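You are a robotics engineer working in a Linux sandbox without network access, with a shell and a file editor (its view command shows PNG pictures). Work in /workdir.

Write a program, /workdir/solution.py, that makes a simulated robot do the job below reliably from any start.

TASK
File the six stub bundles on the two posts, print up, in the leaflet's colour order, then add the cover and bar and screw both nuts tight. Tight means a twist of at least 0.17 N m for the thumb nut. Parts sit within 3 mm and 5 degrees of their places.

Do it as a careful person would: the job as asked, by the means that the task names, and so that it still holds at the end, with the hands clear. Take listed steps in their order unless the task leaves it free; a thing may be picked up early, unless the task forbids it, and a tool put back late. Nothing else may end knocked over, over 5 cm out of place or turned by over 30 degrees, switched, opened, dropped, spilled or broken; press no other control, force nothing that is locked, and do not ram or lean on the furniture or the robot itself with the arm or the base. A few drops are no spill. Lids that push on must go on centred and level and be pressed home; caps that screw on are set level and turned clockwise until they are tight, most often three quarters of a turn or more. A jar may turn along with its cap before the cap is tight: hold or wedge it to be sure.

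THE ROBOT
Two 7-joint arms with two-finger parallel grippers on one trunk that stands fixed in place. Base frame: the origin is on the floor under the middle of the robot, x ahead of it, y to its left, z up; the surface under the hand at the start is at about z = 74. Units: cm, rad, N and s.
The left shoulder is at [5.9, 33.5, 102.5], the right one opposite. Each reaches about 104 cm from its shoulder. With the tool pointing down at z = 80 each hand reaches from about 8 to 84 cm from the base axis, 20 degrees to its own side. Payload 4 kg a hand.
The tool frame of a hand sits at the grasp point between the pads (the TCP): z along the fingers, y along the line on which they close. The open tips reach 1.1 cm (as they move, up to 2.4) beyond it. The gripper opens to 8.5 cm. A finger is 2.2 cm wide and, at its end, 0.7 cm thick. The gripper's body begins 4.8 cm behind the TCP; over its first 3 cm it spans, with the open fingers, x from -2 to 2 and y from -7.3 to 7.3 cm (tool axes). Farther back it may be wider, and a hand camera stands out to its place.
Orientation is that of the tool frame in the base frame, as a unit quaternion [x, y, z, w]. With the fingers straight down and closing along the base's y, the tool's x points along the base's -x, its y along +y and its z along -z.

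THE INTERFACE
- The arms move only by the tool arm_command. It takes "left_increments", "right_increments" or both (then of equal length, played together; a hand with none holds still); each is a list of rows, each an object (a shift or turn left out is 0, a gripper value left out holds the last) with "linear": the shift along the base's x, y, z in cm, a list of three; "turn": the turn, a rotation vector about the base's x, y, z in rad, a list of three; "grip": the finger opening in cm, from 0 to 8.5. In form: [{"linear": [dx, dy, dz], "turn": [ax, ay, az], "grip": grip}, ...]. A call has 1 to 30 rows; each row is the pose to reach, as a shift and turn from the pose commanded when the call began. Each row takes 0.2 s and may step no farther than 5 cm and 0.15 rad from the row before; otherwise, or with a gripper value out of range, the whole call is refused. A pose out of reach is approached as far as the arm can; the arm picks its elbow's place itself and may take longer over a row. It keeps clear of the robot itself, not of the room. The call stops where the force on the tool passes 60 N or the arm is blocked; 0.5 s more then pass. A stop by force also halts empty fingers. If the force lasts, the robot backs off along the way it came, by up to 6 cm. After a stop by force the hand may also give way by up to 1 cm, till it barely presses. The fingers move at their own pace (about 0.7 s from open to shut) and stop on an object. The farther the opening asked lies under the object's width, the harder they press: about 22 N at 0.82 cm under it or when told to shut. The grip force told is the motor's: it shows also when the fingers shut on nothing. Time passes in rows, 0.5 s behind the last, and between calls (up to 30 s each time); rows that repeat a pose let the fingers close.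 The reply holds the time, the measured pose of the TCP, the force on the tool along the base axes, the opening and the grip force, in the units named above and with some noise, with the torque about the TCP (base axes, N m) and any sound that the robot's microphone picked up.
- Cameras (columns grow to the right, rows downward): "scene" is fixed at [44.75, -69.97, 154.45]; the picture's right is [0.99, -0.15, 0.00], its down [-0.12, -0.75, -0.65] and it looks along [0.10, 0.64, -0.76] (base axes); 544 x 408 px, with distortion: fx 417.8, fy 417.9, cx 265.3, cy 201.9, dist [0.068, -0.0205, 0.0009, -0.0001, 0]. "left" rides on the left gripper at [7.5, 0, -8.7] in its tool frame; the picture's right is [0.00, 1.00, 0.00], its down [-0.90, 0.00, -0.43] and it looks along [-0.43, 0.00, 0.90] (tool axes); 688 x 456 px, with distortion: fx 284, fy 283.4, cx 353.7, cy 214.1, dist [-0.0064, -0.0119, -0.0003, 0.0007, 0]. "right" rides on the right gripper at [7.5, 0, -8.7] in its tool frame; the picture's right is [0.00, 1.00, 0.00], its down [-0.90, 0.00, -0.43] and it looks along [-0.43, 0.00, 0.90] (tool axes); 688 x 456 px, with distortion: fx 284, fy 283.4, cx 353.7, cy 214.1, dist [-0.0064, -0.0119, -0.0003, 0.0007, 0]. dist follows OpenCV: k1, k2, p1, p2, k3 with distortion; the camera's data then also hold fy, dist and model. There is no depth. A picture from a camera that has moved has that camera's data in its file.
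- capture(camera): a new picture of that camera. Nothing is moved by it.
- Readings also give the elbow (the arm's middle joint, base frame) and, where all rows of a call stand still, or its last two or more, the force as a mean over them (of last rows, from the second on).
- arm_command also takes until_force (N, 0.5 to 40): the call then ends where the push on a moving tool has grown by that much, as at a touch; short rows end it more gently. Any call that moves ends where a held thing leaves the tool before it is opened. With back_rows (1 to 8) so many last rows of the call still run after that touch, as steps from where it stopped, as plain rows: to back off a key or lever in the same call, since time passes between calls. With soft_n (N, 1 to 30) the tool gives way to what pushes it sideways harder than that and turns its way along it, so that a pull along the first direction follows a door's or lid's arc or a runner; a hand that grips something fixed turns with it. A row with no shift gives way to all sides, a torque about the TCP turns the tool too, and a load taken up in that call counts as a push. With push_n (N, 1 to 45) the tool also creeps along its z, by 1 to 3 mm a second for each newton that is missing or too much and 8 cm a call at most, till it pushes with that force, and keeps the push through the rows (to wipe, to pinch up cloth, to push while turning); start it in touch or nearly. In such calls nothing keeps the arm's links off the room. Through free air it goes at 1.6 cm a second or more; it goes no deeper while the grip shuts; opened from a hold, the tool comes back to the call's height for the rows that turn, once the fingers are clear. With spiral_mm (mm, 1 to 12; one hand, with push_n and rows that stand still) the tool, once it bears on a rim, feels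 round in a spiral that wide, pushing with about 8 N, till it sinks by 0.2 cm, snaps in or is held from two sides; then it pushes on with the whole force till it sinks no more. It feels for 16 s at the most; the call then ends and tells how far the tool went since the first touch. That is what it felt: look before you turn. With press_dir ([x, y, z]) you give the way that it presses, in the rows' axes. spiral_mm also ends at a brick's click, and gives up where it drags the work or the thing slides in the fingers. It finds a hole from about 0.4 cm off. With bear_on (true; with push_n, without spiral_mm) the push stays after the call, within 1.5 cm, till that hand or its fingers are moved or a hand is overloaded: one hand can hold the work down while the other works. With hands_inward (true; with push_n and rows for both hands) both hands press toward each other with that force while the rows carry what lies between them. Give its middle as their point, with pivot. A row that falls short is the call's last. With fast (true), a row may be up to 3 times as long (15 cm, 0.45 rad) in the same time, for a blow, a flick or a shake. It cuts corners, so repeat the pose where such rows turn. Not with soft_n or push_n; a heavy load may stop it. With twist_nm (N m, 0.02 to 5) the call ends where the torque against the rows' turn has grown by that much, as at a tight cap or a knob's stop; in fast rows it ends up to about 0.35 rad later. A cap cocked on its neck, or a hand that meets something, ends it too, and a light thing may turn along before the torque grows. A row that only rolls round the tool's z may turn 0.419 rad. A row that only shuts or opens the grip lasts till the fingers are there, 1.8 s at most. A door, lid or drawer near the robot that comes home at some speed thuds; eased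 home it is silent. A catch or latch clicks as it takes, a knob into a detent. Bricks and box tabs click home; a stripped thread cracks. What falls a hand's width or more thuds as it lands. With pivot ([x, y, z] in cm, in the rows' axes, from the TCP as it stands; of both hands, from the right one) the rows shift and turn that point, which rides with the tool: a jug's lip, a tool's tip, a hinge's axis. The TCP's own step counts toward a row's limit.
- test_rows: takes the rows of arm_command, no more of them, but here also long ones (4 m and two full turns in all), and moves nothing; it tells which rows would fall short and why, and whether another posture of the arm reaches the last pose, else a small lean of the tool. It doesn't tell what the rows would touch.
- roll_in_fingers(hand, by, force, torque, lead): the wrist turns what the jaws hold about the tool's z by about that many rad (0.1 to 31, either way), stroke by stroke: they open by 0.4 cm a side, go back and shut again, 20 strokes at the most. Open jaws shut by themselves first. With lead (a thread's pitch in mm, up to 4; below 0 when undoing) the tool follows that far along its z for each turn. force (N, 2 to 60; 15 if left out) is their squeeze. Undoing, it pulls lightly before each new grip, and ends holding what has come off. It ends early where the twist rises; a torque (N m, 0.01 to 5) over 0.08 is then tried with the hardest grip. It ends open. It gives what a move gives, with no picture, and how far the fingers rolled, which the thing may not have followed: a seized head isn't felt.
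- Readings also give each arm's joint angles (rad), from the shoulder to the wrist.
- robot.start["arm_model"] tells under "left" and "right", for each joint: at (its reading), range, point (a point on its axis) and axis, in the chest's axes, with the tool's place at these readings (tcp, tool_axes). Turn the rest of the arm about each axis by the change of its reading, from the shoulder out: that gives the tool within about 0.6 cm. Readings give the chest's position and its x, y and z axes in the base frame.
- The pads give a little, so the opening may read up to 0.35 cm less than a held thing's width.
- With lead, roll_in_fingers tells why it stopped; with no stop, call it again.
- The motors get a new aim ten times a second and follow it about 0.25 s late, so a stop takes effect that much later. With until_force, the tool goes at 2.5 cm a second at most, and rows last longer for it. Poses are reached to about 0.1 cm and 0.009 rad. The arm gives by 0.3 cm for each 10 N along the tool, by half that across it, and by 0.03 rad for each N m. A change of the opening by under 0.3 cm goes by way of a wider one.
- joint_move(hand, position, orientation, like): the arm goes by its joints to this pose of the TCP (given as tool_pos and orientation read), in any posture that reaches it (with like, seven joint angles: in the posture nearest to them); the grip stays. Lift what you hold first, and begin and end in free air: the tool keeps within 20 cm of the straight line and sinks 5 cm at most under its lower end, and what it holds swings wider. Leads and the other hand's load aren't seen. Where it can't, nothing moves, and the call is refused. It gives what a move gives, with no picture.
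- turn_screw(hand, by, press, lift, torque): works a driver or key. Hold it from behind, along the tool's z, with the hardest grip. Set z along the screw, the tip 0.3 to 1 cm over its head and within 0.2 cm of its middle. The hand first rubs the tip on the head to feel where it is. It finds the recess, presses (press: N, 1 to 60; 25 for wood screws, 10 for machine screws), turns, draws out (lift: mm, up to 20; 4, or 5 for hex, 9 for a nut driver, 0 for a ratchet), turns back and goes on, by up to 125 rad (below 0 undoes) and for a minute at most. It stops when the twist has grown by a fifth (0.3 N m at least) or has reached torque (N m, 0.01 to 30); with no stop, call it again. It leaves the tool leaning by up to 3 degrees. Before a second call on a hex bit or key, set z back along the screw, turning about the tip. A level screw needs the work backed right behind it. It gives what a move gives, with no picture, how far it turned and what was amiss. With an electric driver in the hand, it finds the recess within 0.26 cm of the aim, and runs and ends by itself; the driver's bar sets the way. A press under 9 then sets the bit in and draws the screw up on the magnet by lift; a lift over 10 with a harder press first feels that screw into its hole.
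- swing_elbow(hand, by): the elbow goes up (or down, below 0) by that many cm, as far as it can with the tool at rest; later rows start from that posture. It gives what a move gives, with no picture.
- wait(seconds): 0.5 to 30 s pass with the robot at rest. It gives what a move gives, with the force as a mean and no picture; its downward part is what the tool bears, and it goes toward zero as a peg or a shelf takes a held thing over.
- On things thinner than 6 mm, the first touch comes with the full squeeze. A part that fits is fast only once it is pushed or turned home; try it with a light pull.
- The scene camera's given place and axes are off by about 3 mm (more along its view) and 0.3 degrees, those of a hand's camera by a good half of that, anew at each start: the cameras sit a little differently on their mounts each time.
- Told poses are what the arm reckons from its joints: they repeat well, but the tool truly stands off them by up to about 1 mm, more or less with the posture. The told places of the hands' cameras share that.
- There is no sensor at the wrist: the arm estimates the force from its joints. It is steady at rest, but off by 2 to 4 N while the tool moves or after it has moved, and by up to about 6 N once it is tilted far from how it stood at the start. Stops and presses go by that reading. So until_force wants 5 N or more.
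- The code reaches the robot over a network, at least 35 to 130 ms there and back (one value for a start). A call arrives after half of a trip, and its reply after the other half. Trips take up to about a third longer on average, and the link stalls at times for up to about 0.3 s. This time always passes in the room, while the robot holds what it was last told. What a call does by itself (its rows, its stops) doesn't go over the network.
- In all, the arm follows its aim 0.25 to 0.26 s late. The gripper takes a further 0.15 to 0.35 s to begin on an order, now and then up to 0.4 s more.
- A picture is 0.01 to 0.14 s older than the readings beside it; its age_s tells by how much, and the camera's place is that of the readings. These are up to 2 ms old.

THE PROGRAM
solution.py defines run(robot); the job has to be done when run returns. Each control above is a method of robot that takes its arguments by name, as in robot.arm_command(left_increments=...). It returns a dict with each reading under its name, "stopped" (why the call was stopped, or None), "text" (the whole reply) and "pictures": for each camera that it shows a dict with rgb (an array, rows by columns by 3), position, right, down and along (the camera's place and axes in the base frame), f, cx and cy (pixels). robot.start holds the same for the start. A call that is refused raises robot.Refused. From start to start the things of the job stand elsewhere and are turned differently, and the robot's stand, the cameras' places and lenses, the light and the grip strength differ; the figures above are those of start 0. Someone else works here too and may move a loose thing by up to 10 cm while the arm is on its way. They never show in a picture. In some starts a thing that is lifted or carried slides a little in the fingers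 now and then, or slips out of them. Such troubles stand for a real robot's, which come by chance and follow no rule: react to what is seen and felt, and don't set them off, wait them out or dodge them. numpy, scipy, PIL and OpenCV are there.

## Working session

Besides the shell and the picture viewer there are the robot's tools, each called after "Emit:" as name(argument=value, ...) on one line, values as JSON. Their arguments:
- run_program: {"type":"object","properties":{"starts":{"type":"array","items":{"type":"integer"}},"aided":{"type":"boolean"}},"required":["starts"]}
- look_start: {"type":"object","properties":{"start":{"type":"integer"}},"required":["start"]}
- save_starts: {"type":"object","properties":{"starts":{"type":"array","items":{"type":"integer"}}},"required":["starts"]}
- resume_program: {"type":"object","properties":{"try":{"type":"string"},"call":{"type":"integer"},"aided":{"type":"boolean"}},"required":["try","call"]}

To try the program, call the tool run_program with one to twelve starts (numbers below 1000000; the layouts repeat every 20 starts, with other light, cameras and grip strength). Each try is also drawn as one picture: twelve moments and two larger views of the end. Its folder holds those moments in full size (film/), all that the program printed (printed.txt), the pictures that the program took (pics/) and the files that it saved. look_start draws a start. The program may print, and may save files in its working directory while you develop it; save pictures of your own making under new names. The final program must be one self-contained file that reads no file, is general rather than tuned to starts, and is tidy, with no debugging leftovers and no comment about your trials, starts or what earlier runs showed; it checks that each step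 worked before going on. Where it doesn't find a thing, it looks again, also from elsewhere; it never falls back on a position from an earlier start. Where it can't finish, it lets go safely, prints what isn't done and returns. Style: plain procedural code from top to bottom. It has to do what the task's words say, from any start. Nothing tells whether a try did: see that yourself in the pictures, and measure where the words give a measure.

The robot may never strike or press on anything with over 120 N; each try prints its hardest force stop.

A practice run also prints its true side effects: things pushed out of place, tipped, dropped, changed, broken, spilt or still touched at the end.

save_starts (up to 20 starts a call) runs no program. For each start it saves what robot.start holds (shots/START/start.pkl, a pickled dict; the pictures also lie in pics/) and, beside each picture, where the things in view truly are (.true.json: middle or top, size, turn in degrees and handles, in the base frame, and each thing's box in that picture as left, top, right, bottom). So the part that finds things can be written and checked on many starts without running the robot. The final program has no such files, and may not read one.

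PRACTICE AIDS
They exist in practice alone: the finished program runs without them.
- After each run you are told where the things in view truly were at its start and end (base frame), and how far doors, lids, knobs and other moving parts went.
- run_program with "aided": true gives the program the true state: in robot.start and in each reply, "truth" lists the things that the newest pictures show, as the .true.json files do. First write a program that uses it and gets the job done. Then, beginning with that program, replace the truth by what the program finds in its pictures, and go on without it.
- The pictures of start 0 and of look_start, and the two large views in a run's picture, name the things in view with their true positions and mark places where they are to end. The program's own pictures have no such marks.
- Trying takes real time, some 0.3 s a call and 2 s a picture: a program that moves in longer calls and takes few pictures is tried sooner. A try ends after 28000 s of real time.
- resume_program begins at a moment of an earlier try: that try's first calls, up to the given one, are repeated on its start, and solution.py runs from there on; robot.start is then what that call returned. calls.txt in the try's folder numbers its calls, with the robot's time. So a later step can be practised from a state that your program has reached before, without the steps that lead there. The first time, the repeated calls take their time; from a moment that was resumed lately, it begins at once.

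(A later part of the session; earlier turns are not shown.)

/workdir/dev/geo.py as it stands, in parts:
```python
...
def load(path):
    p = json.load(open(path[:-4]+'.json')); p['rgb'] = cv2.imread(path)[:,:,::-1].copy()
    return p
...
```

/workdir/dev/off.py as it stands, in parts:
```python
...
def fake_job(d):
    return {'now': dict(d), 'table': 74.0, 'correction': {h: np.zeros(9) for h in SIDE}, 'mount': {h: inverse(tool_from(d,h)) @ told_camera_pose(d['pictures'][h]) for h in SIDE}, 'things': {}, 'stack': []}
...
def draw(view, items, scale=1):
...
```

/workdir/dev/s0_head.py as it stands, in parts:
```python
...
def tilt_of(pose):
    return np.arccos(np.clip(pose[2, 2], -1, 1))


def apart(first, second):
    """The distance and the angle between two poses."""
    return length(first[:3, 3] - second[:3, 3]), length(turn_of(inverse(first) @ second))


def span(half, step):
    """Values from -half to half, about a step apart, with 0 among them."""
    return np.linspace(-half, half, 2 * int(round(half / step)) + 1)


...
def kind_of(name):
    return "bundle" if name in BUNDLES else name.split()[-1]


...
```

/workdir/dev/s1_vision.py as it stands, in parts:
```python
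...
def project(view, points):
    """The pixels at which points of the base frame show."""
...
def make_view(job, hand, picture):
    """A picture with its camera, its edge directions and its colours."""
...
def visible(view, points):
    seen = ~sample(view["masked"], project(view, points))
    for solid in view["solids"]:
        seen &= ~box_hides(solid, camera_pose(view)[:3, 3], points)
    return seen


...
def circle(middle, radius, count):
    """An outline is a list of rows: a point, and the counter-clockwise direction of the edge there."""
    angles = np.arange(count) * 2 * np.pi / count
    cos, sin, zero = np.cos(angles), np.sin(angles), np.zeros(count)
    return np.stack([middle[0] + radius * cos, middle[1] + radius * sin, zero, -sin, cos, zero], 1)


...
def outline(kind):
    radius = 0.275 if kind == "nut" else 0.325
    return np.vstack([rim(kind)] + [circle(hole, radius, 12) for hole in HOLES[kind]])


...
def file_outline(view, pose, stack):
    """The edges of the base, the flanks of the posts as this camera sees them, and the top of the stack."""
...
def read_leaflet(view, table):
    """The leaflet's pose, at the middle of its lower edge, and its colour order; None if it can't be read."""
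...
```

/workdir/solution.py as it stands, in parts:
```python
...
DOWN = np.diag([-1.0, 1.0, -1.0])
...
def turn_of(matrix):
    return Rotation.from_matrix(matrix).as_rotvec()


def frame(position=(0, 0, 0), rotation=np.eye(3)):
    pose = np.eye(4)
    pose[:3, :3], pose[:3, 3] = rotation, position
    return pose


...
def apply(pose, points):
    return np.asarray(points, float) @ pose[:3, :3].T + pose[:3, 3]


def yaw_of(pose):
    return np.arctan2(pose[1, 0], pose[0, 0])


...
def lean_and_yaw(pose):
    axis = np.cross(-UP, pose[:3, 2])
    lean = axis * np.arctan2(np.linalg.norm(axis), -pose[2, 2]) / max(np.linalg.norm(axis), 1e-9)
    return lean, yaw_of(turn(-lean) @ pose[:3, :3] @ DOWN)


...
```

```bash
cd /workdir && cat dev/s4_look.py dev/s5_job.py
```

```text
# ---------------------------------------------------------------- finding things

def take_over(job, hand):
    """Make this hand the working one, with the other out of its way."""
    park(job, OTHER[hand])
    job["hand"] = hand


def look_past(job, hand, *names):
    """A new view in which whatever lies behind the named things is ignored."""
    view = look(job, hand)
    view["solids"] = [solid for name in names if name in job["things"] for solid in solids_of(job, name)]
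    return view


def find_leaflet(job):
    """Read the colour order, from as many places as it takes."""
    for hand, x, y, z, yaw in (("right", 64, -12, 108, 0.0), ("left", 64, 12, 108, 0.0), ("right", 68, -22, 104, -0.3),
                               ("left", 68, 22, 104, 0.3), ("right", 58, -5, 110, 0.0), ("left", 70, 0, 104, -0.1)):
        take_over(job, hand)
        travel(job, hand, tool_pose((x, y, z), yaw, turn(UP * yaw) @ [0, -0.78, 0]))
        reading = read_leaflet(look(job, hand), job["table"])
        if reading:
            job["things"]["leaflet"] = reading[0]
            return reading[1]
    raise Trouble("the leaflet could not be read")


def levels(job, name):
    """The heights at which the part's top face may be, the likelier first."""
    kind = kind_of(name)
    lying = job["table"] + SIZE[kind][2]
    return [lying + REST_HEIGHT, lying] if kind in ("cover", "bar") else [lying]


def sightings(job, view, name):
    """The poses at which this view may show the thing, each with the belief in it."""
    found = []
    for height in levels(job, name):
        for guess in likely_places(view, name, height, {"nut": 4, "bar": 6, "file": 3}.get(kind_of(name), 1)):
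            if name != "file":
                found.append(fit_part(view, name, guess))
                continue
            for way in (guess, guess @ flat(yaw=np.pi)):
                pose, support = fit_file(view, way, [], 1.0)
                found.append((pose, support * min(1.0, 0.4 + post_support(view, pose))))
    twins = [pose for other, pose in job["things"].items() if other != name and kind_of(other) == kind_of(name) == "nut"]
    return [(pose, belief) for pose, belief in found if all(apart(pose, twin)[0] > 2.0 for twin in twins)]


def best_sighting(job, views, name):
    """The most credible pose of the thing in these views, or None; steep views count for more."""
    best, found = 0.5, None
    for view in views:
        for pose, belief in sightings(job, view, name):
            belief *= 0.7 + 0.3 * unit(camera_pose(view)[:3, 3] - pose[:3, 3])[2]
            belief *= 0.6 + 0.4 * visible(view, apply(pose, rim(kind_of(name))[:, :3])).mean()
            if belief > best:
                best, found = belief, pose
    return found


def survey(job, names):
    """Look over the table with both hands till all the named things are found."""
    rounds = [[(64, 14, 104, 0.05, 0.2), (41, 14, 108, 0.0, 0.0), (52, 38, 106, 0.6, 0.0)],
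              [(66, 30, 96, 0.5, 0.25), (62, 4, 96, 0.5, 0.1), (40, 8, 100, 1.2, 0.0), (40, 40, 100, 1.6, 0.0)]]
    missing = list(names)
    for stations in rounds:
        views = []
        for hand in (job["hand"], OTHER[job["hand"]]):
            take_over(job, hand)
            for x, y, z, yaw, lean in stations:
                goal = tool_pose((x, SIDE[hand] * y, z), SIDE[hand] * yaw, (0, -lean, 0))
                travel(job, hand, within_reach(job, hand, goal), grip=8.5)
                views.append(look_past(job, hand, "leaflet", *([] if "file" in names else ["file"])))
        for name in list(missing):
            pose = best_sighting(job, views, name)
            if pose is not None:
                note(job, name, pose)
                missing.remove(name)
        if not missing:
            return
    raise Trouble("not found: " + ", ".join(missing))


def note(job, name, pose):
    """Remember where a thing is; one that is nearly level at a known height is taken to be just so."""
    height = min(levels(job, name), key=lambda level: abs(level - pose[2, 3]))
    if abs(height - pose[2, 3]) < 0.6 and tilt_of(pose) < 0.03:
        pose = flat(pose[0, 3], pose[1, 3], height, yaw_of(pose))
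    job["things"][name] = pose
    if name == "cover" and not on_table(job, name, pose) and name not in job["handled"]:
        job["things"]["rest"] = pose @ flat(y=2.7, z=-SIZE["cover"][2])


def feel_table(job, hand):
    """Measure the table's height by touching a bare place."""
    places, room = free_places(job, "bare nut")
    start = tool(job, hand)
    costs = length(places[:, :3, 3] - start[:3, 3]) + 20 * np.maximum(0, 8 - room)
    goals = (tool_pose(place[:3, 3] + 2.5 * UP, lean_and_yaw(start)[1]) for place in places[costs.argsort()])
    goal = next((goal for goal in goals if reachable(job, hand, goal) and grasp_room(job, "bare nut", goal) > 2), None)
    if goal is None:
        return
    travel(job, hand, goal, grip=4.0)
    if move(job, hand, raised(goal, -3.0), step=0.25, touch=7.0):
        felt = tool(job, hand)[2, 3] - tip_reach(job["now"][hand + "_width"])
        if abs(felt - job["table"]) < 0.7:
            job["things"] = {name: raised(pose, felt - job["table"]) for name, pose in job["things"].items()}
            job["table"] = felt
    rise(job, hand)


def calibrate(job, hand):
    """Find how the hand's camera truly sits, from views of the bundles at several turns of the hand."""
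    take_over(job, hand)
    handy = job["shoulder"][hand] + [42, -SIDE[hand] * 12, -28]
    middle = min((job["things"][name][:3, 3] for name in BUNDLES), key=lambda point: length(point - handy))
    ahead, sense = bearing(job, hand, middle) + np.pi, np.sign(wrist_posture(job, hand, tool(job, hand))[1])
    views = []
    for roll, x, y, z in ((1.7, 1, 7, 10.5), (1.5, 4, -9, 19), (0.0, -4, 0, 10.5), (-1.4, 4, 9, 19), (-1.5, 1, -7, 10.5)):
        goal = flat(*middle, ahead + sense * roll) @ frame((x, y, z + 1.5), DOWN)
        travel(job, hand, within_reach(job, hand, goal), grip=8.5)
        views.append(look_past(job, hand, "leaflet", "file"))
    adjust_camera(job, job["correction"][hand], views)


def adjust_camera(job, correction, views):
    """Fit the camera's correction, and the bundles' places with it, to the outlines in the views."""
    model, seen = rim("bundle"), []
    for view, (number, name) in itertools.product(views, enumerate(BUNDLES)):
        guess = job["things"][name]
        if (visible(view, apply(guess, model[:, :3])).mean() > 0.6
                and unit(camera_pose(view)[:3, 3] - guess[:3, 3])[2] > 0.55):
            pose, belief = fit_part(view, name, guess, room=1.5)
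            if belief > 0.7:
                seen.append((view, number, trust(view, model, pose), find_edges(view, model, pose, 2.0)))
    if len(seen) < 4:
        raise Trouble("too few bundles were seen to adjust the camera")
    doubt = np.r_[0.2, 0.2, 0.3, [0.004] * 3, 0.01, 3.0, 3.0, 0.3, [2.0, 2.0, 0.2] * len(BUNDLES)]

    def errors(scaled):
        values = scaled * doubt
        correction[:] = values[:9]
        poses = [job["things"][name] @ flat(x, y, 0, yaw) for name, (x, y, yaw) in zip(BUNDLES, values[10:].reshape(-1, 3))]
        misses = [(edge_errors(view, model, poses[number], edges) - values[9]) * edges[2] * weight
                  for view, number, weight, edges in seen]
        return np.concatenate(misses + [scaled])

    errors(least_squares(errors, np.zeros(len(doubt)), loss="soft_l1", f_scale=0.5).x)


def look_from_above(job, name, height):
    """A view of where the thing was, with a hand that reaches there."""
    point = job["things"][name][:3, 3]
    hand = min(SIDE, key=lambda side: max(60, length((point - job["shoulder"][side])[:2])) + 8 * (side != job["hand"]))
    take_over(job, hand)
    roll = np.clip(-SIDE[hand] * job["now"][hand + "_joint angles"][6], -2.4, 2.4)
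    goals = [flat(*point, bearing(job, hand, point) + np.pi + way) @ frame((3, 0, height), DOWN) for way in (roll, -2.4, 2.4)]
    goals = [within_reach(job, hand, goal, (3, 0, height)) for goal in goals]
    travel(job, hand, max(goals, key=lambda goal: min(2.0, clearance(obstacles(job), hand_balls(8.5), goal))), grip=8.5)
    return look_past(job, hand, *{"leaflet", "file"} - {name})


def find_again(job, name):
    """Look for a thing that is not where it was: first around that place, then everywhere."""
    pose = best_sighting(job, [look_from_above(job, name, 24.0)], name)
    if pose is None:
        survey(job, [name])
    else:
        note(job, name, pose)


def examine_file(job):
    """Take a close look at the bare file, to be sure of its place and of the side that its posts are on."""
    for _ in range(2):
        pose = best_sighting(job, [look_from_above(job, "file", 13.0)], "file")
        if pose is not None:
            return note(job, "file", pose)
        find_again(job, "file")


# ---------------------------------------------------------------- handling the parts

def fit_load(view, load):
    """Measure how the load sits in the fingers, and hide from the view what lies behind it."""
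    name, kind = load["name"], kind_of(load["name"])
    model, expected = outline(kind), view["tool"] @ load["held"]
    pose, support = refine(view, model, best_match(view, model, nudged(expected, lattice(
        span(0.5, 0.07), span(0.5, 0.07), [0], [0], [0], [0]))), [0.5, 0.5, 0.05, 0.01, 0.01, 0.03], expected)
    if support < 0.85:
        slides = lattice(span(2.0, 0.12), [0], span(0.8, 0.16), [0], span(0.3, 0.025), [0])
        pads = view["tool"] @ flat(z=tip_reach(load["width"]) - 0.4)
        slid = best_match(view, model, nudged(pads, slides) @ inverse(pads) @ expected)
        slid, slid_support = refine(view, model, slid, [0.5, 0.2, 0.3, 0.05, 0.1, 0.03])
        if slid_support > support + 0.05:
            pose, support = slid, slid_support
    if support < 0.5 or colour_match(view, name, pose) < 0.2:
        raise Trouble("it does not sit in the fingers as it should")
    load["held"] = inverse(view["tool"]) @ pose
    view["solids"] = [box(pose @ flat(z=0.1), np.add(SIZE[kind], 0.3))]


def approach(job, name):
    """Bring a hand over the part and look at it closely; gives the hand and the pose to grasp it at."""
    kind = kind_of(name)
    hand, grasp = choose_grasp(job, name)
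    for _ in range(5):
        take_over(job, hand)
        over = within_reach(job, hand, grasp @ flat(z=-6.0), (0, 0, 8.0))
        travel(job, hand, over, grip=max(6.0, opening_for(kind)))
        guess = job["things"][name]
        heights = [level - guess[2, 3] for level in levels(job, name)]
        pose, belief = fit_part(look_past(job, hand, "leaflet", "file"), name, guess, heights, room=1.5)
        if belief > 0.55:
            note(job, name, pose)
        else:
            find_again(job, name)
        hand, grasp = choose_grasp(job, name)
        if belief > 0.55 and hand == job["hand"]:
            return hand, grasp
    raise Trouble("it could not be made out from near by")


def pick_up(job, name):
    kind = kind_of(name)
    hand, grasp = approach(job, name)
    part, opening = job["things"][name], opening_for(kind)
    travel(job, hand, grasp @ flat(z=-SIZE[kind][2] - 1.0), grip=opening if opening < 6 else None)
    if on_table(job, name, part):
        # The open tips feel for the table, and then make room for what they gain in closing.
        gain = tip_reach(SIZE[kind][1]) - tip_reach(opening)
        lowest = min(apply(grasp, lattice([-1.1, 1.1], [-opening / 2 - 0.7, opening / 2 + 0.7], [tip_reach(opening)]))[:, 2])
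        touching = raised(grasp, job["table"] - lowest)
        touched = follow(job, hand, path(job, hand, [grasp, raised(touching, -0.6)], 0.3), touch=7.0)
        higher = tool(job, hand)[2, 3] - touching[2, 3] if touched else 0.0
        if higher > 0.25:
            raise Trouble("a finger came down on something")
        grasp, part = raised(grasp, higher), raised(part, higher)
        move(job, hand, grasp)
    elif move(job, hand, grasp, step=0.3, touch=7.0) and apart(tool(job, hand), grasp)[0] > 0.3:
        raise Trouble("a finger came down on something")
    set_grip(job, hand, SIZE[kind][1] - (0.6 if kind == "cover" else 0.9))
    width = job["now"][hand + "_width"]
    if abs(width - SIZE[kind][1]) > 0.4:
        raise Trouble("the fingers did not close on it")
    load = {"hand": hand, "name": name, "width": width, "held": inverse(tool(job, hand)) @ part}
    fit_load(look(job, hand), load)
    job["load"] = load
    job["handled"].add(name)
    move(job, hand, within_reach(job, hand, raised(tool(job, hand), 3.5)), step=1.2)
    return load


def let_go(job):
    load, job["load"] = job["load"], None
    job["things"][load["name"]] = tool(job, load["hand"]) @ load["held"]
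    set_grip(job, load["hand"], opening_for(kind_of(load["name"])))


def put_down(job, load):
    """Set the load on bare table, from where it can be taken anew."""
    hand, name, shunned = load["hand"], load["name"], []
    for _ in range(3):
        goal = choose_place(job, load, shunned)
        travel(job, hand, raised(goal, 3.2))
        move(job, hand, raised(goal, -0.5), step=0.4, touch=7.0)
        tips = hand_balls(load["width"])
        lowest = (apply(tool(job, hand), tips[:, :3])[:, 2] - tips[:, 3]).min()
        if min(lowest - job["table"], tool(job, hand)[2, 3] - goal[2, 3]) < 0.5:
            break
        shunned.append(goal)
        move(job, hand, raised(goal, 4.0))
    else:
        move(job, hand, goal, step=0.4, touch=7.0)
    let_go(job)
    place = job["things"][name]
    job["things"][name] = flat(place[0, 3], place[1, 3], job["table"] + SIZE[kind_of(name)][2], yaw_of(place))
    move(job, hand, tool(job, hand) @ flat(z=-4.0), step=2.0)


def lower_onto_posts(job, load, seat):
    """Bring the held part's holes over the posts and slide it down as far as it goes."""
    hand, name, kind = load["hand"], load["name"], kind_of(load["name"])
    aside = 9.5 if kind in ("bundle", "cover") else 6.5
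    for attempt, (x, y) in enumerate(((0, 0), (0, 0), (0.13, 0), (-0.13, 0), (0, 0.13), (0, -0.13))):
        over = over_posts(job, hand, name, load["held"], seat, 1.5)
        sides = sorted((over @ flat(y=side * aside) for side in (-1, 1)),
                       key=lambda pose: apply(inverse(job["things"]["file"]), pose[:3, 3])[1]
                       + 20 * max(0.0, length(wrist_way(job, hand, pose)) - WRIST_REACH[1]))
        sides = [above_everything(job, hand, within_reach(job, hand, pose)) for pose in sides]
        sides = [pose for pose in sides if clearance(solids_of(job, "leaflet"), hand_balls(6.0), pose) > 1] or [over]
        travel(job, hand, sides[attempt % len(sides)])
        view = look(job, hand)
        fit_load(view, load)
        file, belief = fit_file(view, job["things"]["file"], job["stack"], 0.7)
        if belief < 0.45:
            continue
        job["things"]["file"] = flat(*file[:3, 3], yaw_of(file))

        aim = flat(x, y) @ seat
        move(job, hand, over_posts(job, hand, name, load["held"], aim, 1.0))
        centre_on(job, hand, over_posts(job, hand, name, load["held"], aim, 0.25))
        move(job, hand, over_posts(job, hand, name, load["held"], aim, -0.7), step=0.14, touch=6.0)
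        if height_on_file(job, load) < POST_HEIGHT - 0.4:
            break
        move(job, hand, over_posts(job, hand, name, load["held"], aim, 1.5), step=1.0)
    else:
        raise Trouble("its holes did not find the posts")

    floor = stack_height(job["stack"])
    for force in (6.0,) if kind == "nut" else (7.0, 10.0, 14.0):
        goal = over_posts(job, hand, name, load["held"], aim, floor - POST_HEIGHT - 0.3)
        move(job, hand, goal, step=0.2 if kind == "nut" else 0.5, touch=force)
        if kind == "nut" or height_on_file(job, load) < floor + 0.3:
            return
    raise Trouble("it jammed on the posts")


def height_on_file(job, load):
    """How far the underside of the held part is above the file's base."""
    part = tool(job, load["hand"]) @ load["held"]
    return part[2, 3] - SIZE[kind_of(load["name"])][2] - job["things"]["file"][2, 3]


def lies_at(job, view, name, seat):
    """Whether the view shows the part at this seat of the file."""
    model, expected = rim(kind_of(name)), job["things"]["file"] @ seat
    start = best_match(view, model, nudged(expected, lattice(span(0.3, 0.1), span(0.3, 0.1), [0], [0], [0], [0])))
    pose, support = refine(view, model, start, [0.3, 0.3, 0.1, 0.01, 0.01, 0.05], expected)
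    distance, angle = apart(pose, expected)
    return support > 0.5 and distance < 0.35 and angle < 0.08 and colour_match(view, name, pose) > 0.2


def screw_tight(job, load):
    """Centre the hand on the nut, which sits on its post, and run it down till it is tight."""
    hand = load["hand"]
    nut = tool(job, hand) @ load["held"]
    let_go(job)
    upright = flat(*nut[:3, 3], lean_and_yaw(tool(job, hand))[1]) @ raised(grasp_of("nut", True, 0.0), 0.15)
    centre_on(job, hand, within_reach(job, hand, upright))
    for _ in range(6):
        job["now"] = job["robot"].roll_in_fingers(hand=hand, by=31.0, lead=THREAD_PITCH_MM, torque=TIGHTENING_NM)
        if job["now"]["stopped"]:
            return
    raise Trouble("it did not come tight")


def recover(job):
    """After a mishap: set down what is still held, open the fingers and lift the hand clear."""
    hand, load = job["hand"], job["load"]
    if holding(job):
        rise(job, hand)
        put_down(job, load)
    elif load:
        let_go(job)
        place = job["things"][load["name"]]
        job["things"][load["name"]] = flat(place[0, 3], place[1, 3], levels(job, load["name"])[-1], yaw_of(place))
    elif job["now"][hand + "_grip_force"] > 2:
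        set_grip(job, hand, min(8.5, job["now"][hand + "_width"] + 1.5))
    rise(job, hand)


def add_part(job, name):
    """Fetch one part, by way of a place on the table if need be, and put it on the file."""
    for _ in range(9):
        try:
            load = pick_up(job, name)
            hand = load["hand"]
            upright = tilt_of(load["held"] @ frame(rotation=DOWN)) < 0.04
            choice = upright and choose_seat(job, hand, name, load["held"], tool(job, hand))
            if not choice:
                put_down(job, load)
                continue
            seat, post = choice
            lower_onto_posts(job, load, seat)
            if post is None:
                let_go(job)
            else:
                screw_tight(job, load)
            rise(job, hand)
            if lies_at(job, look(job, hand), name, seat):
                del job["things"][name]
                job["stack"].append(name)
                job["nutted"].add(post)
                return
            raise SystemExit("not filed")
        except (Trouble, job["robot"].Refused) as trouble:
            print("%s: %s; trying again" % (name, trouble))
            recover(job)
            find_again(job, name)
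    raise Trouble("%s could not be put on the file" % name)


def new_job(robot):
    start = robot.start
    job = {"robot": robot, "now": start, "table": ROUGH_TABLE_HEIGHT, "hand": "right", "load": None,
           "things": {}, "stack": [], "nutted": set(), "handled": set(),
           "correction": {hand: np.zeros(9) for hand in SIDE}}
    job["shoulder"] = {hand: np.add(start["chest position"], start["arm_model"][hand]["point"][0][:2] + [0.0])
                       for hand in SIDE}
    job["mount"] = {hand: inverse(tool(job, hand)) @ told_camera_pose(start["pictures"][hand]) for hand in SIDE}
    return job


def run(robot):
    job = new_job(robot)
    parts = BUNDLES + ["cover", "bar", "first nut", "second nut"]
    try:
        parts[:len(BUNDLES)] = find_leaflet(job)
        survey(job, ["file"] + parts)
        corners = np.vstack([apply(job["things"][name], rim(kind_of(name))[:, :3]) for name in ["file"] + parts])
        job["area"] = cv2.convexHull(corners[:, :2].astype(np.float32))
        feel_table(job, job["hand"])
        for hand in (job["hand"], OTHER[job["hand"]]):
            calibrate(job, hand)
        examine_file(job)
        for name in parts:
            add_part(job, name)
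        park(job, job["hand"])
    except (Trouble, robot.Refused) as trouble:
        print("Stopped: %s. Not done: %s." % (trouble, ", ".join(name for name in parts if name not in job["stack"])))
```

```bash
cd /workdir && cat dev/off.py dev/t4.py dev/t2.py dev/mont.py && cat shots/0/pics/*scene.true.json | head -c 3000
```

```text
import json, pickle, glob, os, sys, time
for f in sorted(glob.glob('/workdir/dev/s[0-9]_*.py')): exec(compile(open(f).read(), f, 'exec'))
np.set_printoptions(precision=2, suppress=True, linewidth=200)
def tool_from(d, h): return frame(d[h+'_tool_pos'], Rotation.from_quat(d[h+'_orientation']).as_matrix())
def fake_job(d):
    return {'now': dict(d), 'table': 74.0, 'correction': {h: np.zeros(9) for h in SIDE}, 'mount': {h: inverse(tool_from(d,h)) @ told_camera_pose(d['pictures'][h]) for h in SIDE}, 'things': {}, 'stack': []}
NAMES = {'two':'file','red':'cover','cla':'bar','thu':'nut','blu':'blue','yel':'yellow','ora':'orange','gre':'green','pin':'pink','pur':'purple','cov':'rest','fil':'leaflet'}
def truth_of(s):
    T = {}
    for c in ['scene','left','right']:
        for t in json.load(open(f'/workdir/shots/{s%20}/pics/000_{c}.true.json'))['things']:
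            n = NAMES[t['name'][:3]]
            T[(n, tuple(t['centre']))] = flat(t['centre'][0], t['centre'][1], 75.4 if n=='file' else t['foot_top_z'][1], np.radians(t['yaw']))
    return [(k[0], v) for k, v in T.items()]
def draw(view, items, scale=1):
    im = cv2.resize(np.ascontiguousarray(view['lens']['rgb'][:,:,::-1]), None, fx=scale, fy=scale, interpolation=cv2.INTER_CUBIC)
    m = cv2.resize(view['masked'].astype(np.uint8), None, fx=scale, fy=scale, interpolation=cv2.INTER_NEAREST)
    cv2.drawContours(im, cv2.findContours(m, cv2.RETR_LIST, cv2.CHAIN_APPROX_SIMPLE)[0], -1, (255,128,0), 1)
    for model, pose, text in items:
        X = apply(pose, model[:, :3]); px = (project(view, X)+0.5)*scale-0.5
        for q, v in zip(px, visible(view, X)):
            if v: cv2.circle(im, (int(q[0]*16), int(q[1]*16)), 14, (0,255,0), -1, cv2.LINE_AA, 4)
        cv2.putText(im, text, tuple(np.clip(px.mean(0),-9999,9999).astype(int).tolist()), 0, 0.45, (0,0,255), 1)
    return im
def tile(ims, cols):
    H=max(i.shape[0] for i in ims);W=max(i.shape[1] for i in ims); M=np.zeros((-(-len(ims)//cols)*H,cols*W,3),np.uint8)
    for k,i in enumerate(ims): M[k//cols*H:k//cols*H+i.shape[0],k%cols*W:k%cols*W+i.shape[1]]=i
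    return M
exec(open('off.py').read())
class R: pass
for s in (map(int,sys.argv[1:]) if sys.argv[1:] else range(20)):
    R.start=pickle.load(open(f'../shots/{s}/start.pkl','rb')); job=new_job(R); k=0
    for n,p in truth_of(s):
        if n=='nut': n=['first nut','second nut'][k]; k+=1
        if n not in('rest','leaflet'): note(job,n,p)
    parts=['blue','yellow','orange','green','pink','purple','cover','bar','first nut','second nut']
    corners = np.vstack([apply(job["things"][name], rim(kind_of(name))[:, :3]) for name in ["file"] + parts])
    job["area"] = cv2.convexHull(corners[:, :2].astype(np.float32))
    sc=R.start['pictures']['scene']; v={'rgb':sc['rgb'].astype(np.float32),'lens':sc,'told':told_camera_pose(sc),'correction':np.zeros(9),'masked':np.zeros(sc['rgb'].shape[:2],bool),'solids':[]}
    t0=time.time(); L=read_leaflet(v,74.0); out=[]
    job['things']['leaflet']=L[0] if L else flat(86,-14,74,-np.pi/2)@frame(rotation=turn([LEAFLET_SLOPE,0,0]))
    out.append('L%s %s'%(L[0][:2,3].round(),L[1]==parts[:6]) if L else 'noL'); t1=time.time()
    for n in parts:
        o=n[:3]+':'
        try:
          for it in range(3):
            h,g=choose_grasp(job,n); job['hand']=h; held=inverse(g)@job['things'][n]
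            job['now']=dict(job['now']); job['now'][h+'_tool_pos']=g[:3,3]; job['now'][h+'_orientation']=Rotation.from_matrix(g[:3,:3]).as_quat()
            o+=h[0].upper()
            up=tilt_of(held@frame(rotation=DOWN))<0.04
            if not up or abs(held[0,3])>0.5: o+='(p%d r%d s%d)'%(np.degrees(np.arcsin(g[2,0])),np.degrees(np.arcsin(g[2,1])),inverse(held)[0,3])
            rm=grasp_room(job,n,g)
            if rm<0.25: o+='!%.1f'%rm
            c=up and choose_seat(job,h,n,held,g)
            if c:
                tl=np.degrees(tilt_of(over_posts(job,h,n,held,c[0],0.3)@held))
                if tl>0.1: o+='~%.1f'%tl
                job['nutted'].add(c[1]); break
            p=choose_place(job,{'hand':h,'name':n,'held':held},[]); job['things'][n]=p@held
          else: o+='LOOP'
        except Trouble as e: o+='FAIL '+str(e)
        del job['things'][n]; job['stack'].append(n); out.append(o)
    print(s,' '.join(out),'%.0f+%.0fs'%(t1-t0,time.time()-t1))
exec(open('off.py').read())
import collections
good=collections.defaultdict(list); bad=collections.defaultdict(list); t0=time.time()
for s in sorted(map(int,os.listdir('../shots'))):
    if s<int(sys.argv[1]): continue
    d=pickle.load(open(f'../shots/{s}/start.pkl','rb')); job=fake_job(d); T=truth_of(s)
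    for h in SIDE:
        v=make_view(job,h,d['pictures'][h])
        for n in BUNDLES+['cover','bar','nut','file']:
            k=kind_of(n); z=74+SIZE[k][2]+(1.2 if k in('cover','bar') else 0)
            R=[]
            for g in likely_places(v,n,z,{'nut':4,'bar':6,'file':2}.get(k,1)):
                if n=='file':
                    p,b=fit_file(v,g,[],1.2); p2,b2=fit_file(v,g@flat(yaw=np.pi),[],1.2)
                    a1,a2=post_support(v,p),post_support(v,p2)
                    R.append((p,b) if a1>a2 else (p2,b2))
                else: R.append(fit_part(v,n,g))
            tt=[p for m,p in T if m==n]
            def ok(p,t):
                e=wrap(yaw_of(p)-yaw_of(t))
                return apart(p,t)[0]<1.1 and (k=='nut' or abs(e)<0.06 or k=='bar' and abs(wrap(2*e))<0.12)
            for t in tt:
                if visible(v,apply(t,rim(k,0.3)[:,:3])).mean()>0.95 and length(t[:2,3]-v['told'][:2,3])<1.1*(v['told'][2,3]-75):
                    good[n].append((round(float(max([b for p,b in R if ok(p,t)],default=0)),2),s,h[0]))
            for p,b in R:
                if not any(ok(p,t) for t in tt): bad[n].append((round(float(b),2),s,h[0],int(p[0,3]),int(p[1,3]),int(min(apart(p,t)[0] for t in tt))))
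print(time.time()-t0)
for n in good: print(n,len(good[n]),'med',np.median([g[0] for g in good[n]]),sorted(good[n])[:4],'\n    BAD',sorted(bad[n])[::-1][:4])
import sys,cv2,numpy as np
# usage: mont.py out cols scale rot files...
out,cols,scale,rot=sys.argv[1],int(sys.argv[2]),float(sys.argv[3]),int(sys.argv[4])
ims=[]
for f in sys.argv[5:]:
    crop=None
    if ':' in f:
        f,c=f.split(':'); crop=list(map(int,c.split(',')))
    im=cv2.imread(f)
    if crop: im=im[crop[1]:crop[3],crop[0]:crop[2]]
    if rot: im=im[::-1,::-1]
    im=cv2.resize(im,None,fx=scale,fy=scale,interpolation=cv2.INTER_CUBIC if scale>1 else cv2.INTER_AREA)
    cv2.putText(im,'/'.join(f.split('/')[-3::2] if 'pics' in f else f.split('/')[-2:])[:-4],(3,12),0,0.4,(0,255,255),1)
    ims.append(im)
H=max(i.shape[0] for i in ims);W=max(i.shape[1] for i in ims)
rows=-(-len(ims)//cols)
M=np.zeros((rows*H,cols*W,3),np.uint8)
for k,i in enumerate(ims): M[k//cols*H:k//cols*H+i.shape[0],k%cols*W:k%cols*W+i.shape[1]]=i
cv2.imwrite(out,M)
{"time_s": 0.0, "things": [{"name": "two-post bill file", "centre": [45.7, 3.1, 78.4], "size": [18.0, 8.5, 8.8], "yaw": -161.0, "tilt": 0, "foot_top_z": [74.0, 82.8], "box": [187, 162, 264, 211]}, {"name": "blue stub bundle", "centre": [71.0, -33.0, 74.4], "size": [15.0, 5.6, 0.9], "yaw": 55.0, "tilt": 0, "foot_top_z": [74.0, 74.9], "box": [338, 266, 388, 340]}, {"name": "yellow stub bundle", "centre": [62.5, 14.0, 74.4], "size": [15.0, 5.6, 0.9], "yaw": -92.0, "tilt": 0, "foot_top_z": [74.0, 74.9], "box": [269, 131, 297, 172]}, {"name": "orange stub bundle", "centre": [67.6, -3.7, 74.4], "size": [15.0, 5.6, 0.9], "yaw": -120.0, "tilt": 0, "foot_top_z": [74.0, 74.9], "box": [295, 173, 334, 223]}, {"name": "green stub bundle", "centre": [49.3, 31.9, 74.4], "size": [15.0, 5.6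, 0.9], "yaw": -165.0, "tilt": 0, "foot_top_z": [74.0, 74.9], "box": [202, 103, 256, 125]}, {"name": "pink stub bundle", "centre": [45.5, 17.7, 74.4], "size": [15.0, 5.6, 0.9], "yaw": 13.0, "tilt": 0, "foot_top_z": [74.0, 74.9], "box": [192, 134, 249, 163]}, {"name": "purple stub bundle", "centre": [46.7, -33.9, 74.4], "size": [15.0, 5.6, 0.9], "yaw": 32.0, "tilt": 0, "foot_top_z": [74.0, 74.9], "box": [209, 289, 285, 357]}, {"name": "red file cover", "centre": [77.8, 19.4, 75.3], "size": [15.4, 5.8, 0.3], "yaw": -117.0, "tilt": 0, "foot_top_z": [75.2, 75.5], "box": [315, 112, 347, 151]}, {"name": "clamp bar", "centre": [84.1, 16.1, 75.4], "size": [11.0, 1.6, 0.5], "yaw": -117.0, "tilt": 0, "foot_top_z": [75.2, 75.7], "box": [350, 122, 363, 149]}, {"name": "thumb nut", "centre": [76.9, 5.0, 74.7], "size": [2.5, 2.5, 1.4], "yaw": -15.0, "tilt": 0, "foot_top_z": [74.0, 75.4], "box": [337, 163, 346, 171]}, {"name": "thumb nut", "centre": [55.8, -9.2, 74.7], "size": [2.5, 2.5, 1.4], "yaw": 117.0, "tilt": 0, "foot_top_z": [74.0, 75.4], "box": [268, 212, 278, 223]}]}
```

View /workdir/start0/pics/000_scene.png

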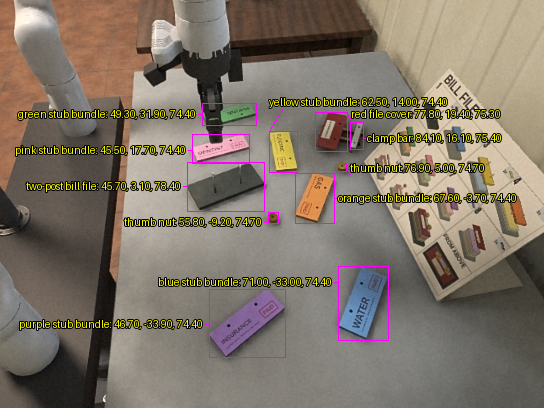

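```bash
cd /workdir/dev && python - <<'E'
s=open('s0_head.py').read()
s=s.replace("""    return np.linspace(-half, half, 2 * int(round(half / step)) + 1)""","""    count = int(round(half / step))
    return np.arange(-count, count + 1) * half / max(count, 1)""")
open('s0_head.py','w').write(s)
E
(python t4.py 0 1 2 3 4 5 6 7 8 9 > ../tmp/t4a.txt 2>&1 &  python t4.py 10 11 12 13 14 15 16 17 18 19 > ../tmp/t4b.txt 2>&1; wait); cat ../tmp/t4a.txt ../tmp/t4b.txt
```

```text
0 noL blu:R yel:L ora:R gre:L pin:L pur:R cov:L(p3 r0 s0)L bar:R(p48 r0 s0)L fir:L(p6 r0 s0)L sec:L 2+2s
1 noL blu:R(p-6 r0 s0)R yel:R ora:R gre:LR pin:R pur:R cov:LR bar:L(p0 r-5 s0)R fir:R sec:R~1.6 2+3s
2 L[ 90. -13.] True blu:RR yel:LR ora:R gre:LR pin:R pur:R cov:L(p0 r-6 s0)R bar:L(p0 r-18 s0)R fir:R sec:R 2+4s
3 noL blu:R yel:L ora:R gre:L pin:L pur:L cov:L bar:L fir:L sec:R 2+1s
4 noL blu:R yel:R ora:R gre:R pin:R pur:R cov:LR bar:L(p20 r-3 s0)R fir:R sec:R 2+2s
5 noL blu:R yel:LR ora:R gre:LR pin:R pur:R cov:LR bar:L(p3 r-10 s0)R fir:R sec:R~2.1 2+3s
6 noL blu:R yel:R ora:R gre:L pin:L pur:R cov:L bar:L(p17 r0 s0)L fir:L sec:L 2+1s
7 L[ 83. -14.] True blu:R yel:R ora:R gre:L pin:L pur:L cov:L bar:L(p0 r-3 s0)L fir:L sec:R 2+1s
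8 L[ 83. -18.] True blu:R yel:R ora:R(p-3 r0 s0)R gre:R pin:R pur:R cov:LR bar:R(p37 r0 s0)R fir:R(p6 r0 s0)R sec:R 2+2s
9 noL blu:R yel:R ora:R gre:LR pin:R pur:R cov:R(p34 r0 s0)R bar:FAIL no hand can get at it fir:R sec:R 2+3s
10 noL blu:R yel:LR ora:R gre:LR pin:R pur:R cov:LR bar:L(p3 r-3 s0)R fir:L(p6 r0 s0)R sec:R~1.6 2+5s
11 L[ 86. -22.] True blu:R yel:R ora:R gre:L(p3 r0 s0)R pin:LR pur:R cov:LR bar:L(p24 r0 s0)R fir:R sec:R 2+2s
12 noL blu:R yel:R ora:R gre:L(p3 r0 s0)L pin:L pur:L cov:L bar:L(p3 r-5 s0)L fir:R sec:R 2+1s
13 noL blu:R yel:L ora:R gre:L pin:L pur:L cov:L bar:L(p3 r-3 s0)L fir:R sec:R~1.4 2+1s
14 noL blu:R yel:R(p37 r5 s0)L ora:R gre:L pin:L pur:R cov:L bar:L fir:R sec:R 2+1s
15 noL blu:L yel:L ora:RL gre:L pin:L pur:L cov:L bar:L(p0 r6 s0)L fir:L sec:RL~1.1 2+4s
16 noL blu:R yel:R ora:R gre:L pin:L pur:R cov:L bar:L fir:R sec:R 2+0s
17 noL blu:R yel:L ora:L gre:L pin:L pur:L cov:L bar:L fir:R sec:L 2+0s
18 noL blu:R yel:R ora:R gre:R pin:R pur:R cov:R(p17 r0 s0)R bar:R(p41 r1 s0)R fir:R sec:R 2+1s
19 noL blu:R yel:L(p17 r0 s0)L ora:R gre:L pin:R(p13 r1 s0)R pur:R cov:L bar:L fir:L sec:R 2+2s
```

```bash
cd /workdir/dev && cat > t5.py <<'E'
exec(open('off.py').read())
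st=pickle.load(open('../shots/0/start.pkl','rb')); job=fake_job(st)
for n in ('leaf0','leaf1'):
    d=pickle.load(open(f'../runs/003_start0/{n}.pkl','rb'))
    print(d.keys(), d['position'], d['along'])
    v=make_view(job,'right',d); t=time.time(); L=read_leaflet(v,74.0); print(L, time.time()-t)
    if L:
        m=np.array([(x,y,0,1,0,0) for x in np.arange(-21,21.1,1) for y in (0,30)]+[(x,y,0,1,0,0) for y in np.arange(0,30.1,1) for x in (-21,21)])
        cv2.imwrite(f'../tmp/{n}.png',draw(v,[(m,L[0],'')]))
    else: cv2.imwrite(f'../tmp/{n}.png',draw(v,[]))
E
python t5.py; cd ..; python dev/mont.py tmp/m.png 2 1 0 tmp/leaf0.png tmp/leaf1.png
```

```text
Traceback (most recent call last):
  File "/workdir/dev/t5.py", line 5, in <module>
    print(d.keys(), d['position'], d['along'])
                    ~^^^^^^^^^^^^
KeyError: 'position'
[ WARN:0@0.012] global loadsave.cpp:275 findDecoder imread_('tmp/leaf0.png'): can't open/read file: check file path/integrity
Traceback (most recent call last):
  File "/workdir/dev/mont.py", line 12, in <module>
    im=cv2.resize(im,None,fx=scale,fy=scale,interpolation=cv2.INTER_CUBIC if scale>1 else cv2.INTER_AREA)
cv2.error: OpenCV(4.12.0) /io/opencv/modules/imgproc/src/resize.cpp:4208: error: (-215:Assertion failed) !ssize.empty() in function 'resize'
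```

```bash
cd /workdir/dev && sed -i "s/    print(d.keys(), d\['position'\], d\['along'\])/    d=d['pictures']['right'] if 'pictures' in d else d; print(d['position'], d['along'])/" t5.py && python t5.py; cd ..; python dev/mont.py tmp/m.png 2 1 0 tmp/leaf0.png tmp/leaf1.png
```

```text
[ 54.56 -14.04 106.85] [ 0.98  0.   -0.18]
(array([[  0.1 ,   0.49,  -0.87,  84.6 ],
       [ -1.  ,   0.05,  -0.09, -14.62],
       [  0.  ,   0.87,   0.49,  74.  ],
       [  0.  ,   0.  ,   0.  ,   1.  ]]), ['blue', 'yellow', 'orange', 'green', 'pink', 'purple']) 2.1072611808776855
[ 66.6  -14.04 103.87] [ 0.98 -0.   -0.18]
(array([[  0.1 ,   0.49,  -0.87,  85.3 ],
       [ -1.  ,   0.05,  -0.09, -14.62],
       [  0.  ,   0.87,   0.49,  74.  ],
       [  0.  ,   0.  ,   0.  ,   1.  ]]), ['blue', 'yellow', 'orange', 'green', 'pink', 'purple']) 1.6955411434173584
```

View /workdir/tmp/m.png

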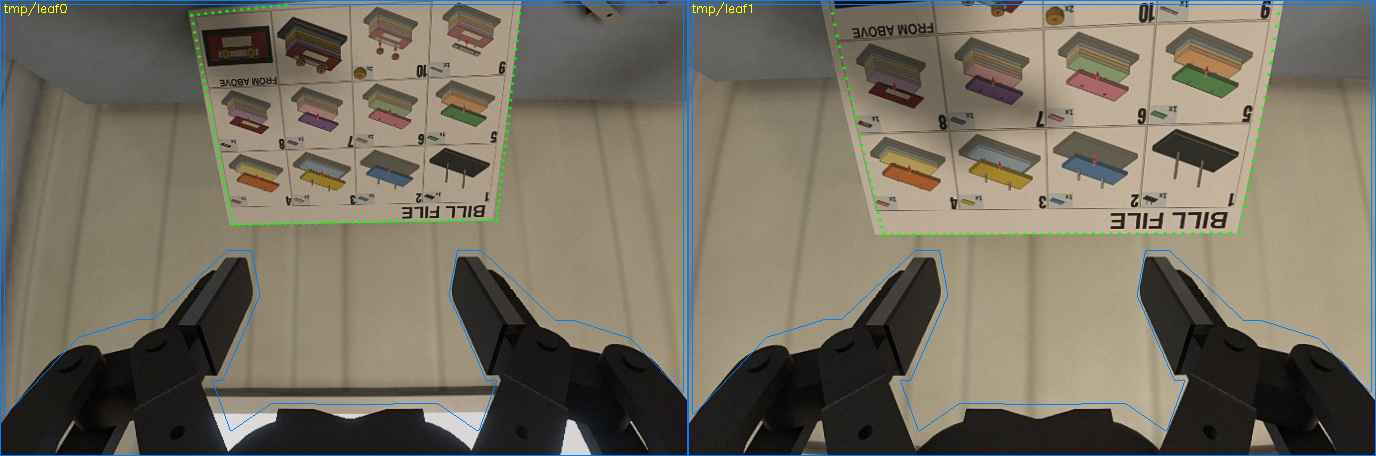

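```bash
cd /workdir/dev && cat > z_dbg.py <<'E'


# ================================================================ DEV ONLY
import pickle, sys, time, traceback, os
np.set_printoptions(precision=2, suppress=True, linewidth=200)
_S = {"n": 0, "calls": 0, "job": None, "t": 0.0, "truth": None}


def _p(pose):
    return "(%.2f %.2f %.2f y%.1f t%.1f)" % (*pose[:3, 3], np.degrees(yaw_of(pose)), np.degrees(tilt_of(pose)))


def _log(*a):
    print("[%d %.0fs]" % (_S["calls"], _S["t"]), *a)


def _draw(view, model, pose, text):
    k = 2
    im = cv2.resize(np.ascontiguousarray(view['lens']['rgb'][:, :, ::-1]), None, fx=k, fy=k, interpolation=cv2.INTER_CUBIC)
    X = apply(pose, model[:, :3]); px = (project(view, X) + 0.5) * k - 0.5
    for q, v in zip(px, visible(view, X)):
        if v: cv2.circle(im, (int(q[0] * 16), int(q[1] * 16)), 18, (0, 255, 0), -1, cv2.LINE_AA, 4)
    cv2.putText(im, text, (10, 50), 0, 0.9, (0, 0, 255), 2)
    _S["n"] += 1
    cv2.imwrite("o%03d_c%03d_%s.jpg" % (_S["n"], _S["calls"], text.split(":")[0].replace(" ", "_")), im, [1, 85])


def _near_truth(pose):
    if not _S["truth"]: return ""
    ts = _S["truth"]["things"] if isinstance(_S["truth"], dict) else _S["truth"]
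    t = min(ts, key=lambda t: np.hypot(*(np.array(t["centre"][:2]) - pose[:2, 3])) + abs(min(t["foot_top_z"][1], 75.4 if t["name"].startswith("two") else 999) - pose[2, 3]))
    return "TRUE %s %s top%s y%s t%s" % (t["name"][:6], t["centre"][:2], t["foot_top_z"][1], t["yaw"], t["tilt"])


class _Robot:
    def __init__(self, robot):
        self._r, self.start, self.Refused = robot, robot.start, robot.Refused

    def __getattr__(self, name):
        def call(**kw):
            _S["calls"] += 1
            try:
                r = getattr(self._r, name)(**kw)
            except self.Refused as e:
                _log("REFUSED", name, e); raise
            _S["t"] = r.get("time_s", _S["t"])
            if r.get("truth"): _S["truth"] = r["truth"]
            if name != "capture":
                h = kw.get("hand") or ("left" if "left_increments" in kw else "right")
                who = [f.name for f in traceback.extract_stack()[-7:-1] if f.name not in ("send", "follow", "move", "w", "run", "add_part")]
                print("    . %d %s %s %s w%.2f g%.0f F%s q7=%.2f %s" % (_S["calls"], ">".join(who[-2:]), h[0], r[h + "_tool_pos"], r[h + "_width"], r[h + "_grip_force"], r[h + "_force"], r[h + "_joint angles"][6], (r["stopped"] or "")[:150]))
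                if name != "arm_command":
                    print("      ", {k: v for k, v in r.items() if not k.startswith(("left", "right", "chest", "text", "truth", "pic"))}, r[h + "_torque"], r["text"][:400])
            return r
        return call


def _wrap(name, after=None, before=None):
    f = globals()[name]
    def w(*a, **k):
        if before: before(*a, **k)
        t = time.process_time()
        try:
            r = f(*a, **k)
        except Trouble:
            if name == "fit_load": after(None, 0, *a, **k)
            raise
        if after: after(r, time.process_time() - t, *a, **k)
        return r
    globals()[name] = w


def _caller():
    return sys._getframe(3).f_code.co_name


def _a_fit_part(r, dt, view, name, guess, *a, **k):
    if _caller() in ("sightings", "adjust_camera"): return
    _log("fit_part", name, _p(r[0]), "b%.2f" % r[1], "moved %.2f" % apart(r[0], guess)[0], _near_truth(r[0]))
    _draw(view, outline(kind_of(name)), r[0], "part %s: %.2f" % (name, r[1]))


def _a_fit_file(r, dt, view, guess, stack, *a, **k):
    if _caller() == "sightings": return
    _log("fit_file", _p(r[0]), "b%.2f" % r[1], "moved %.2f" % apart(r[0], guess)[0], _near_truth(r[0]))
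    _draw(view, file_outline(view, r[0], stack), r[0], "file: %.2f" % r[1])


def _a_fit_load(r, dt, view, load, *a, **k):
    pose = view["tool"] @ load["held"]
    _log("fit_load", load["name"], "held", load["held"][:3, 3], np.degrees(turn_of(load["held"] @ frame(rotation=DOWN))), _p(pose), _near_truth(pose))
    solids, view["solids"] = view["solids"], []
    _draw(view, outline(kind_of(load["name"])), pose, "load %s" % load["name"])
    view["solids"] = solids


def _dump(job, name):
    _log("=========== add_part", name)
    pickle.dump({k: v for k, v in job.items() if k != "robot"}, open("job_%03d.pkl" % _S["calls"], "wb"))


def _a_look(r, dt, job, hand):
    pickle.dump({"picture": r["lens"], "hand": hand, "truth": _S["truth"], "job": {k: v for k, v in job.items() if k != "robot" and k != "now"}, "now": {k: v for k, v in job["now"].items() if k != "pictures"}}, open("view_%03d.pkl" % _S["calls"], "wb"))


_wrap("fit_part", _a_fit_part)
_wrap("fit_file", _a_fit_file)
_wrap("fit_load", _a_fit_load)
_wrap("look", _a_look)
_wrap("add_part", before=_dump)
_wrap("best_sighting", lambda r, dt, job, views, name: _log("sighting", name, r is not None and _p(r), "%.1fs" % dt))
_wrap("read_leaflet", lambda r, dt, *a: _log("leaflet", r and (_p(r[0]), r[1])))
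_wrap("feel_table", lambda r, dt, job, hand: _log("table", job["table"]))
_wrap("calibrate", lambda r, dt, job, hand: _log("calibration", hand, job["correction"][hand] * [1, 1, 1, 57.3, 57.3, 57.3, 100, 1, 1]))
_wrap("choose_grasp", lambda r, dt, job, name: _log("grasp", name, r[0], r[1][:3, 3], "lean", np.degrees(lean_and_yaw(r[1])[0]), "yaw %.0f" % np.degrees(lean_and_yaw(r[1])[1]), "%.1fs" % dt))
_wrap("lies_at", lambda r, dt, job, view, name, seat: (_log("lies_at", name, r, _near_truth(job["things"]["file"] @ seat)), _draw(view, rim(kind_of(name)), job["things"]["file"] @ seat, "lies %s: %s" % (name, r))))
_run = run


def run(robot):
    robot = _Robot(robot)
    if not RESUME:
        _run(robot)
    else:
        job = pickle.loads(RESUME)
        job["robot"], job["now"] = robot, (robot.start if "right_tool_pos" in robot.start else job["now"])
        _S["calls"] = RESUME_CALL
        resumed(job)
    _log("END")
E
cat > build.py <<'E'
import sys,glob,re
# build.py final | dev | resume job.pkl script.py
src=''.join(open(f).read() for f in sorted(glob.glob('/workdir/dev/s[0-9]_*.py')))
if sys.argv[1]!='final':
    src+=open('/workdir/dev/z_dbg.py').read()
    if sys.argv[1]=='resume':
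        src+='\nRESUME=%r\nRESUME_CALL=%d\n'%(open(sys.argv[2],'rb').read(), int(re.findall(r'(\d+)\.pkl',sys.argv[2])[0]))+open(sys.argv[3]).read()
    else: src+='\nRESUME=None\n'
compile(src,'solution.py','exec')
open('/workdir/solution.py','w').write(src)
print(len(src.splitlines()),'lines')
E
python build.py dev
```

```text
1356 lines
```

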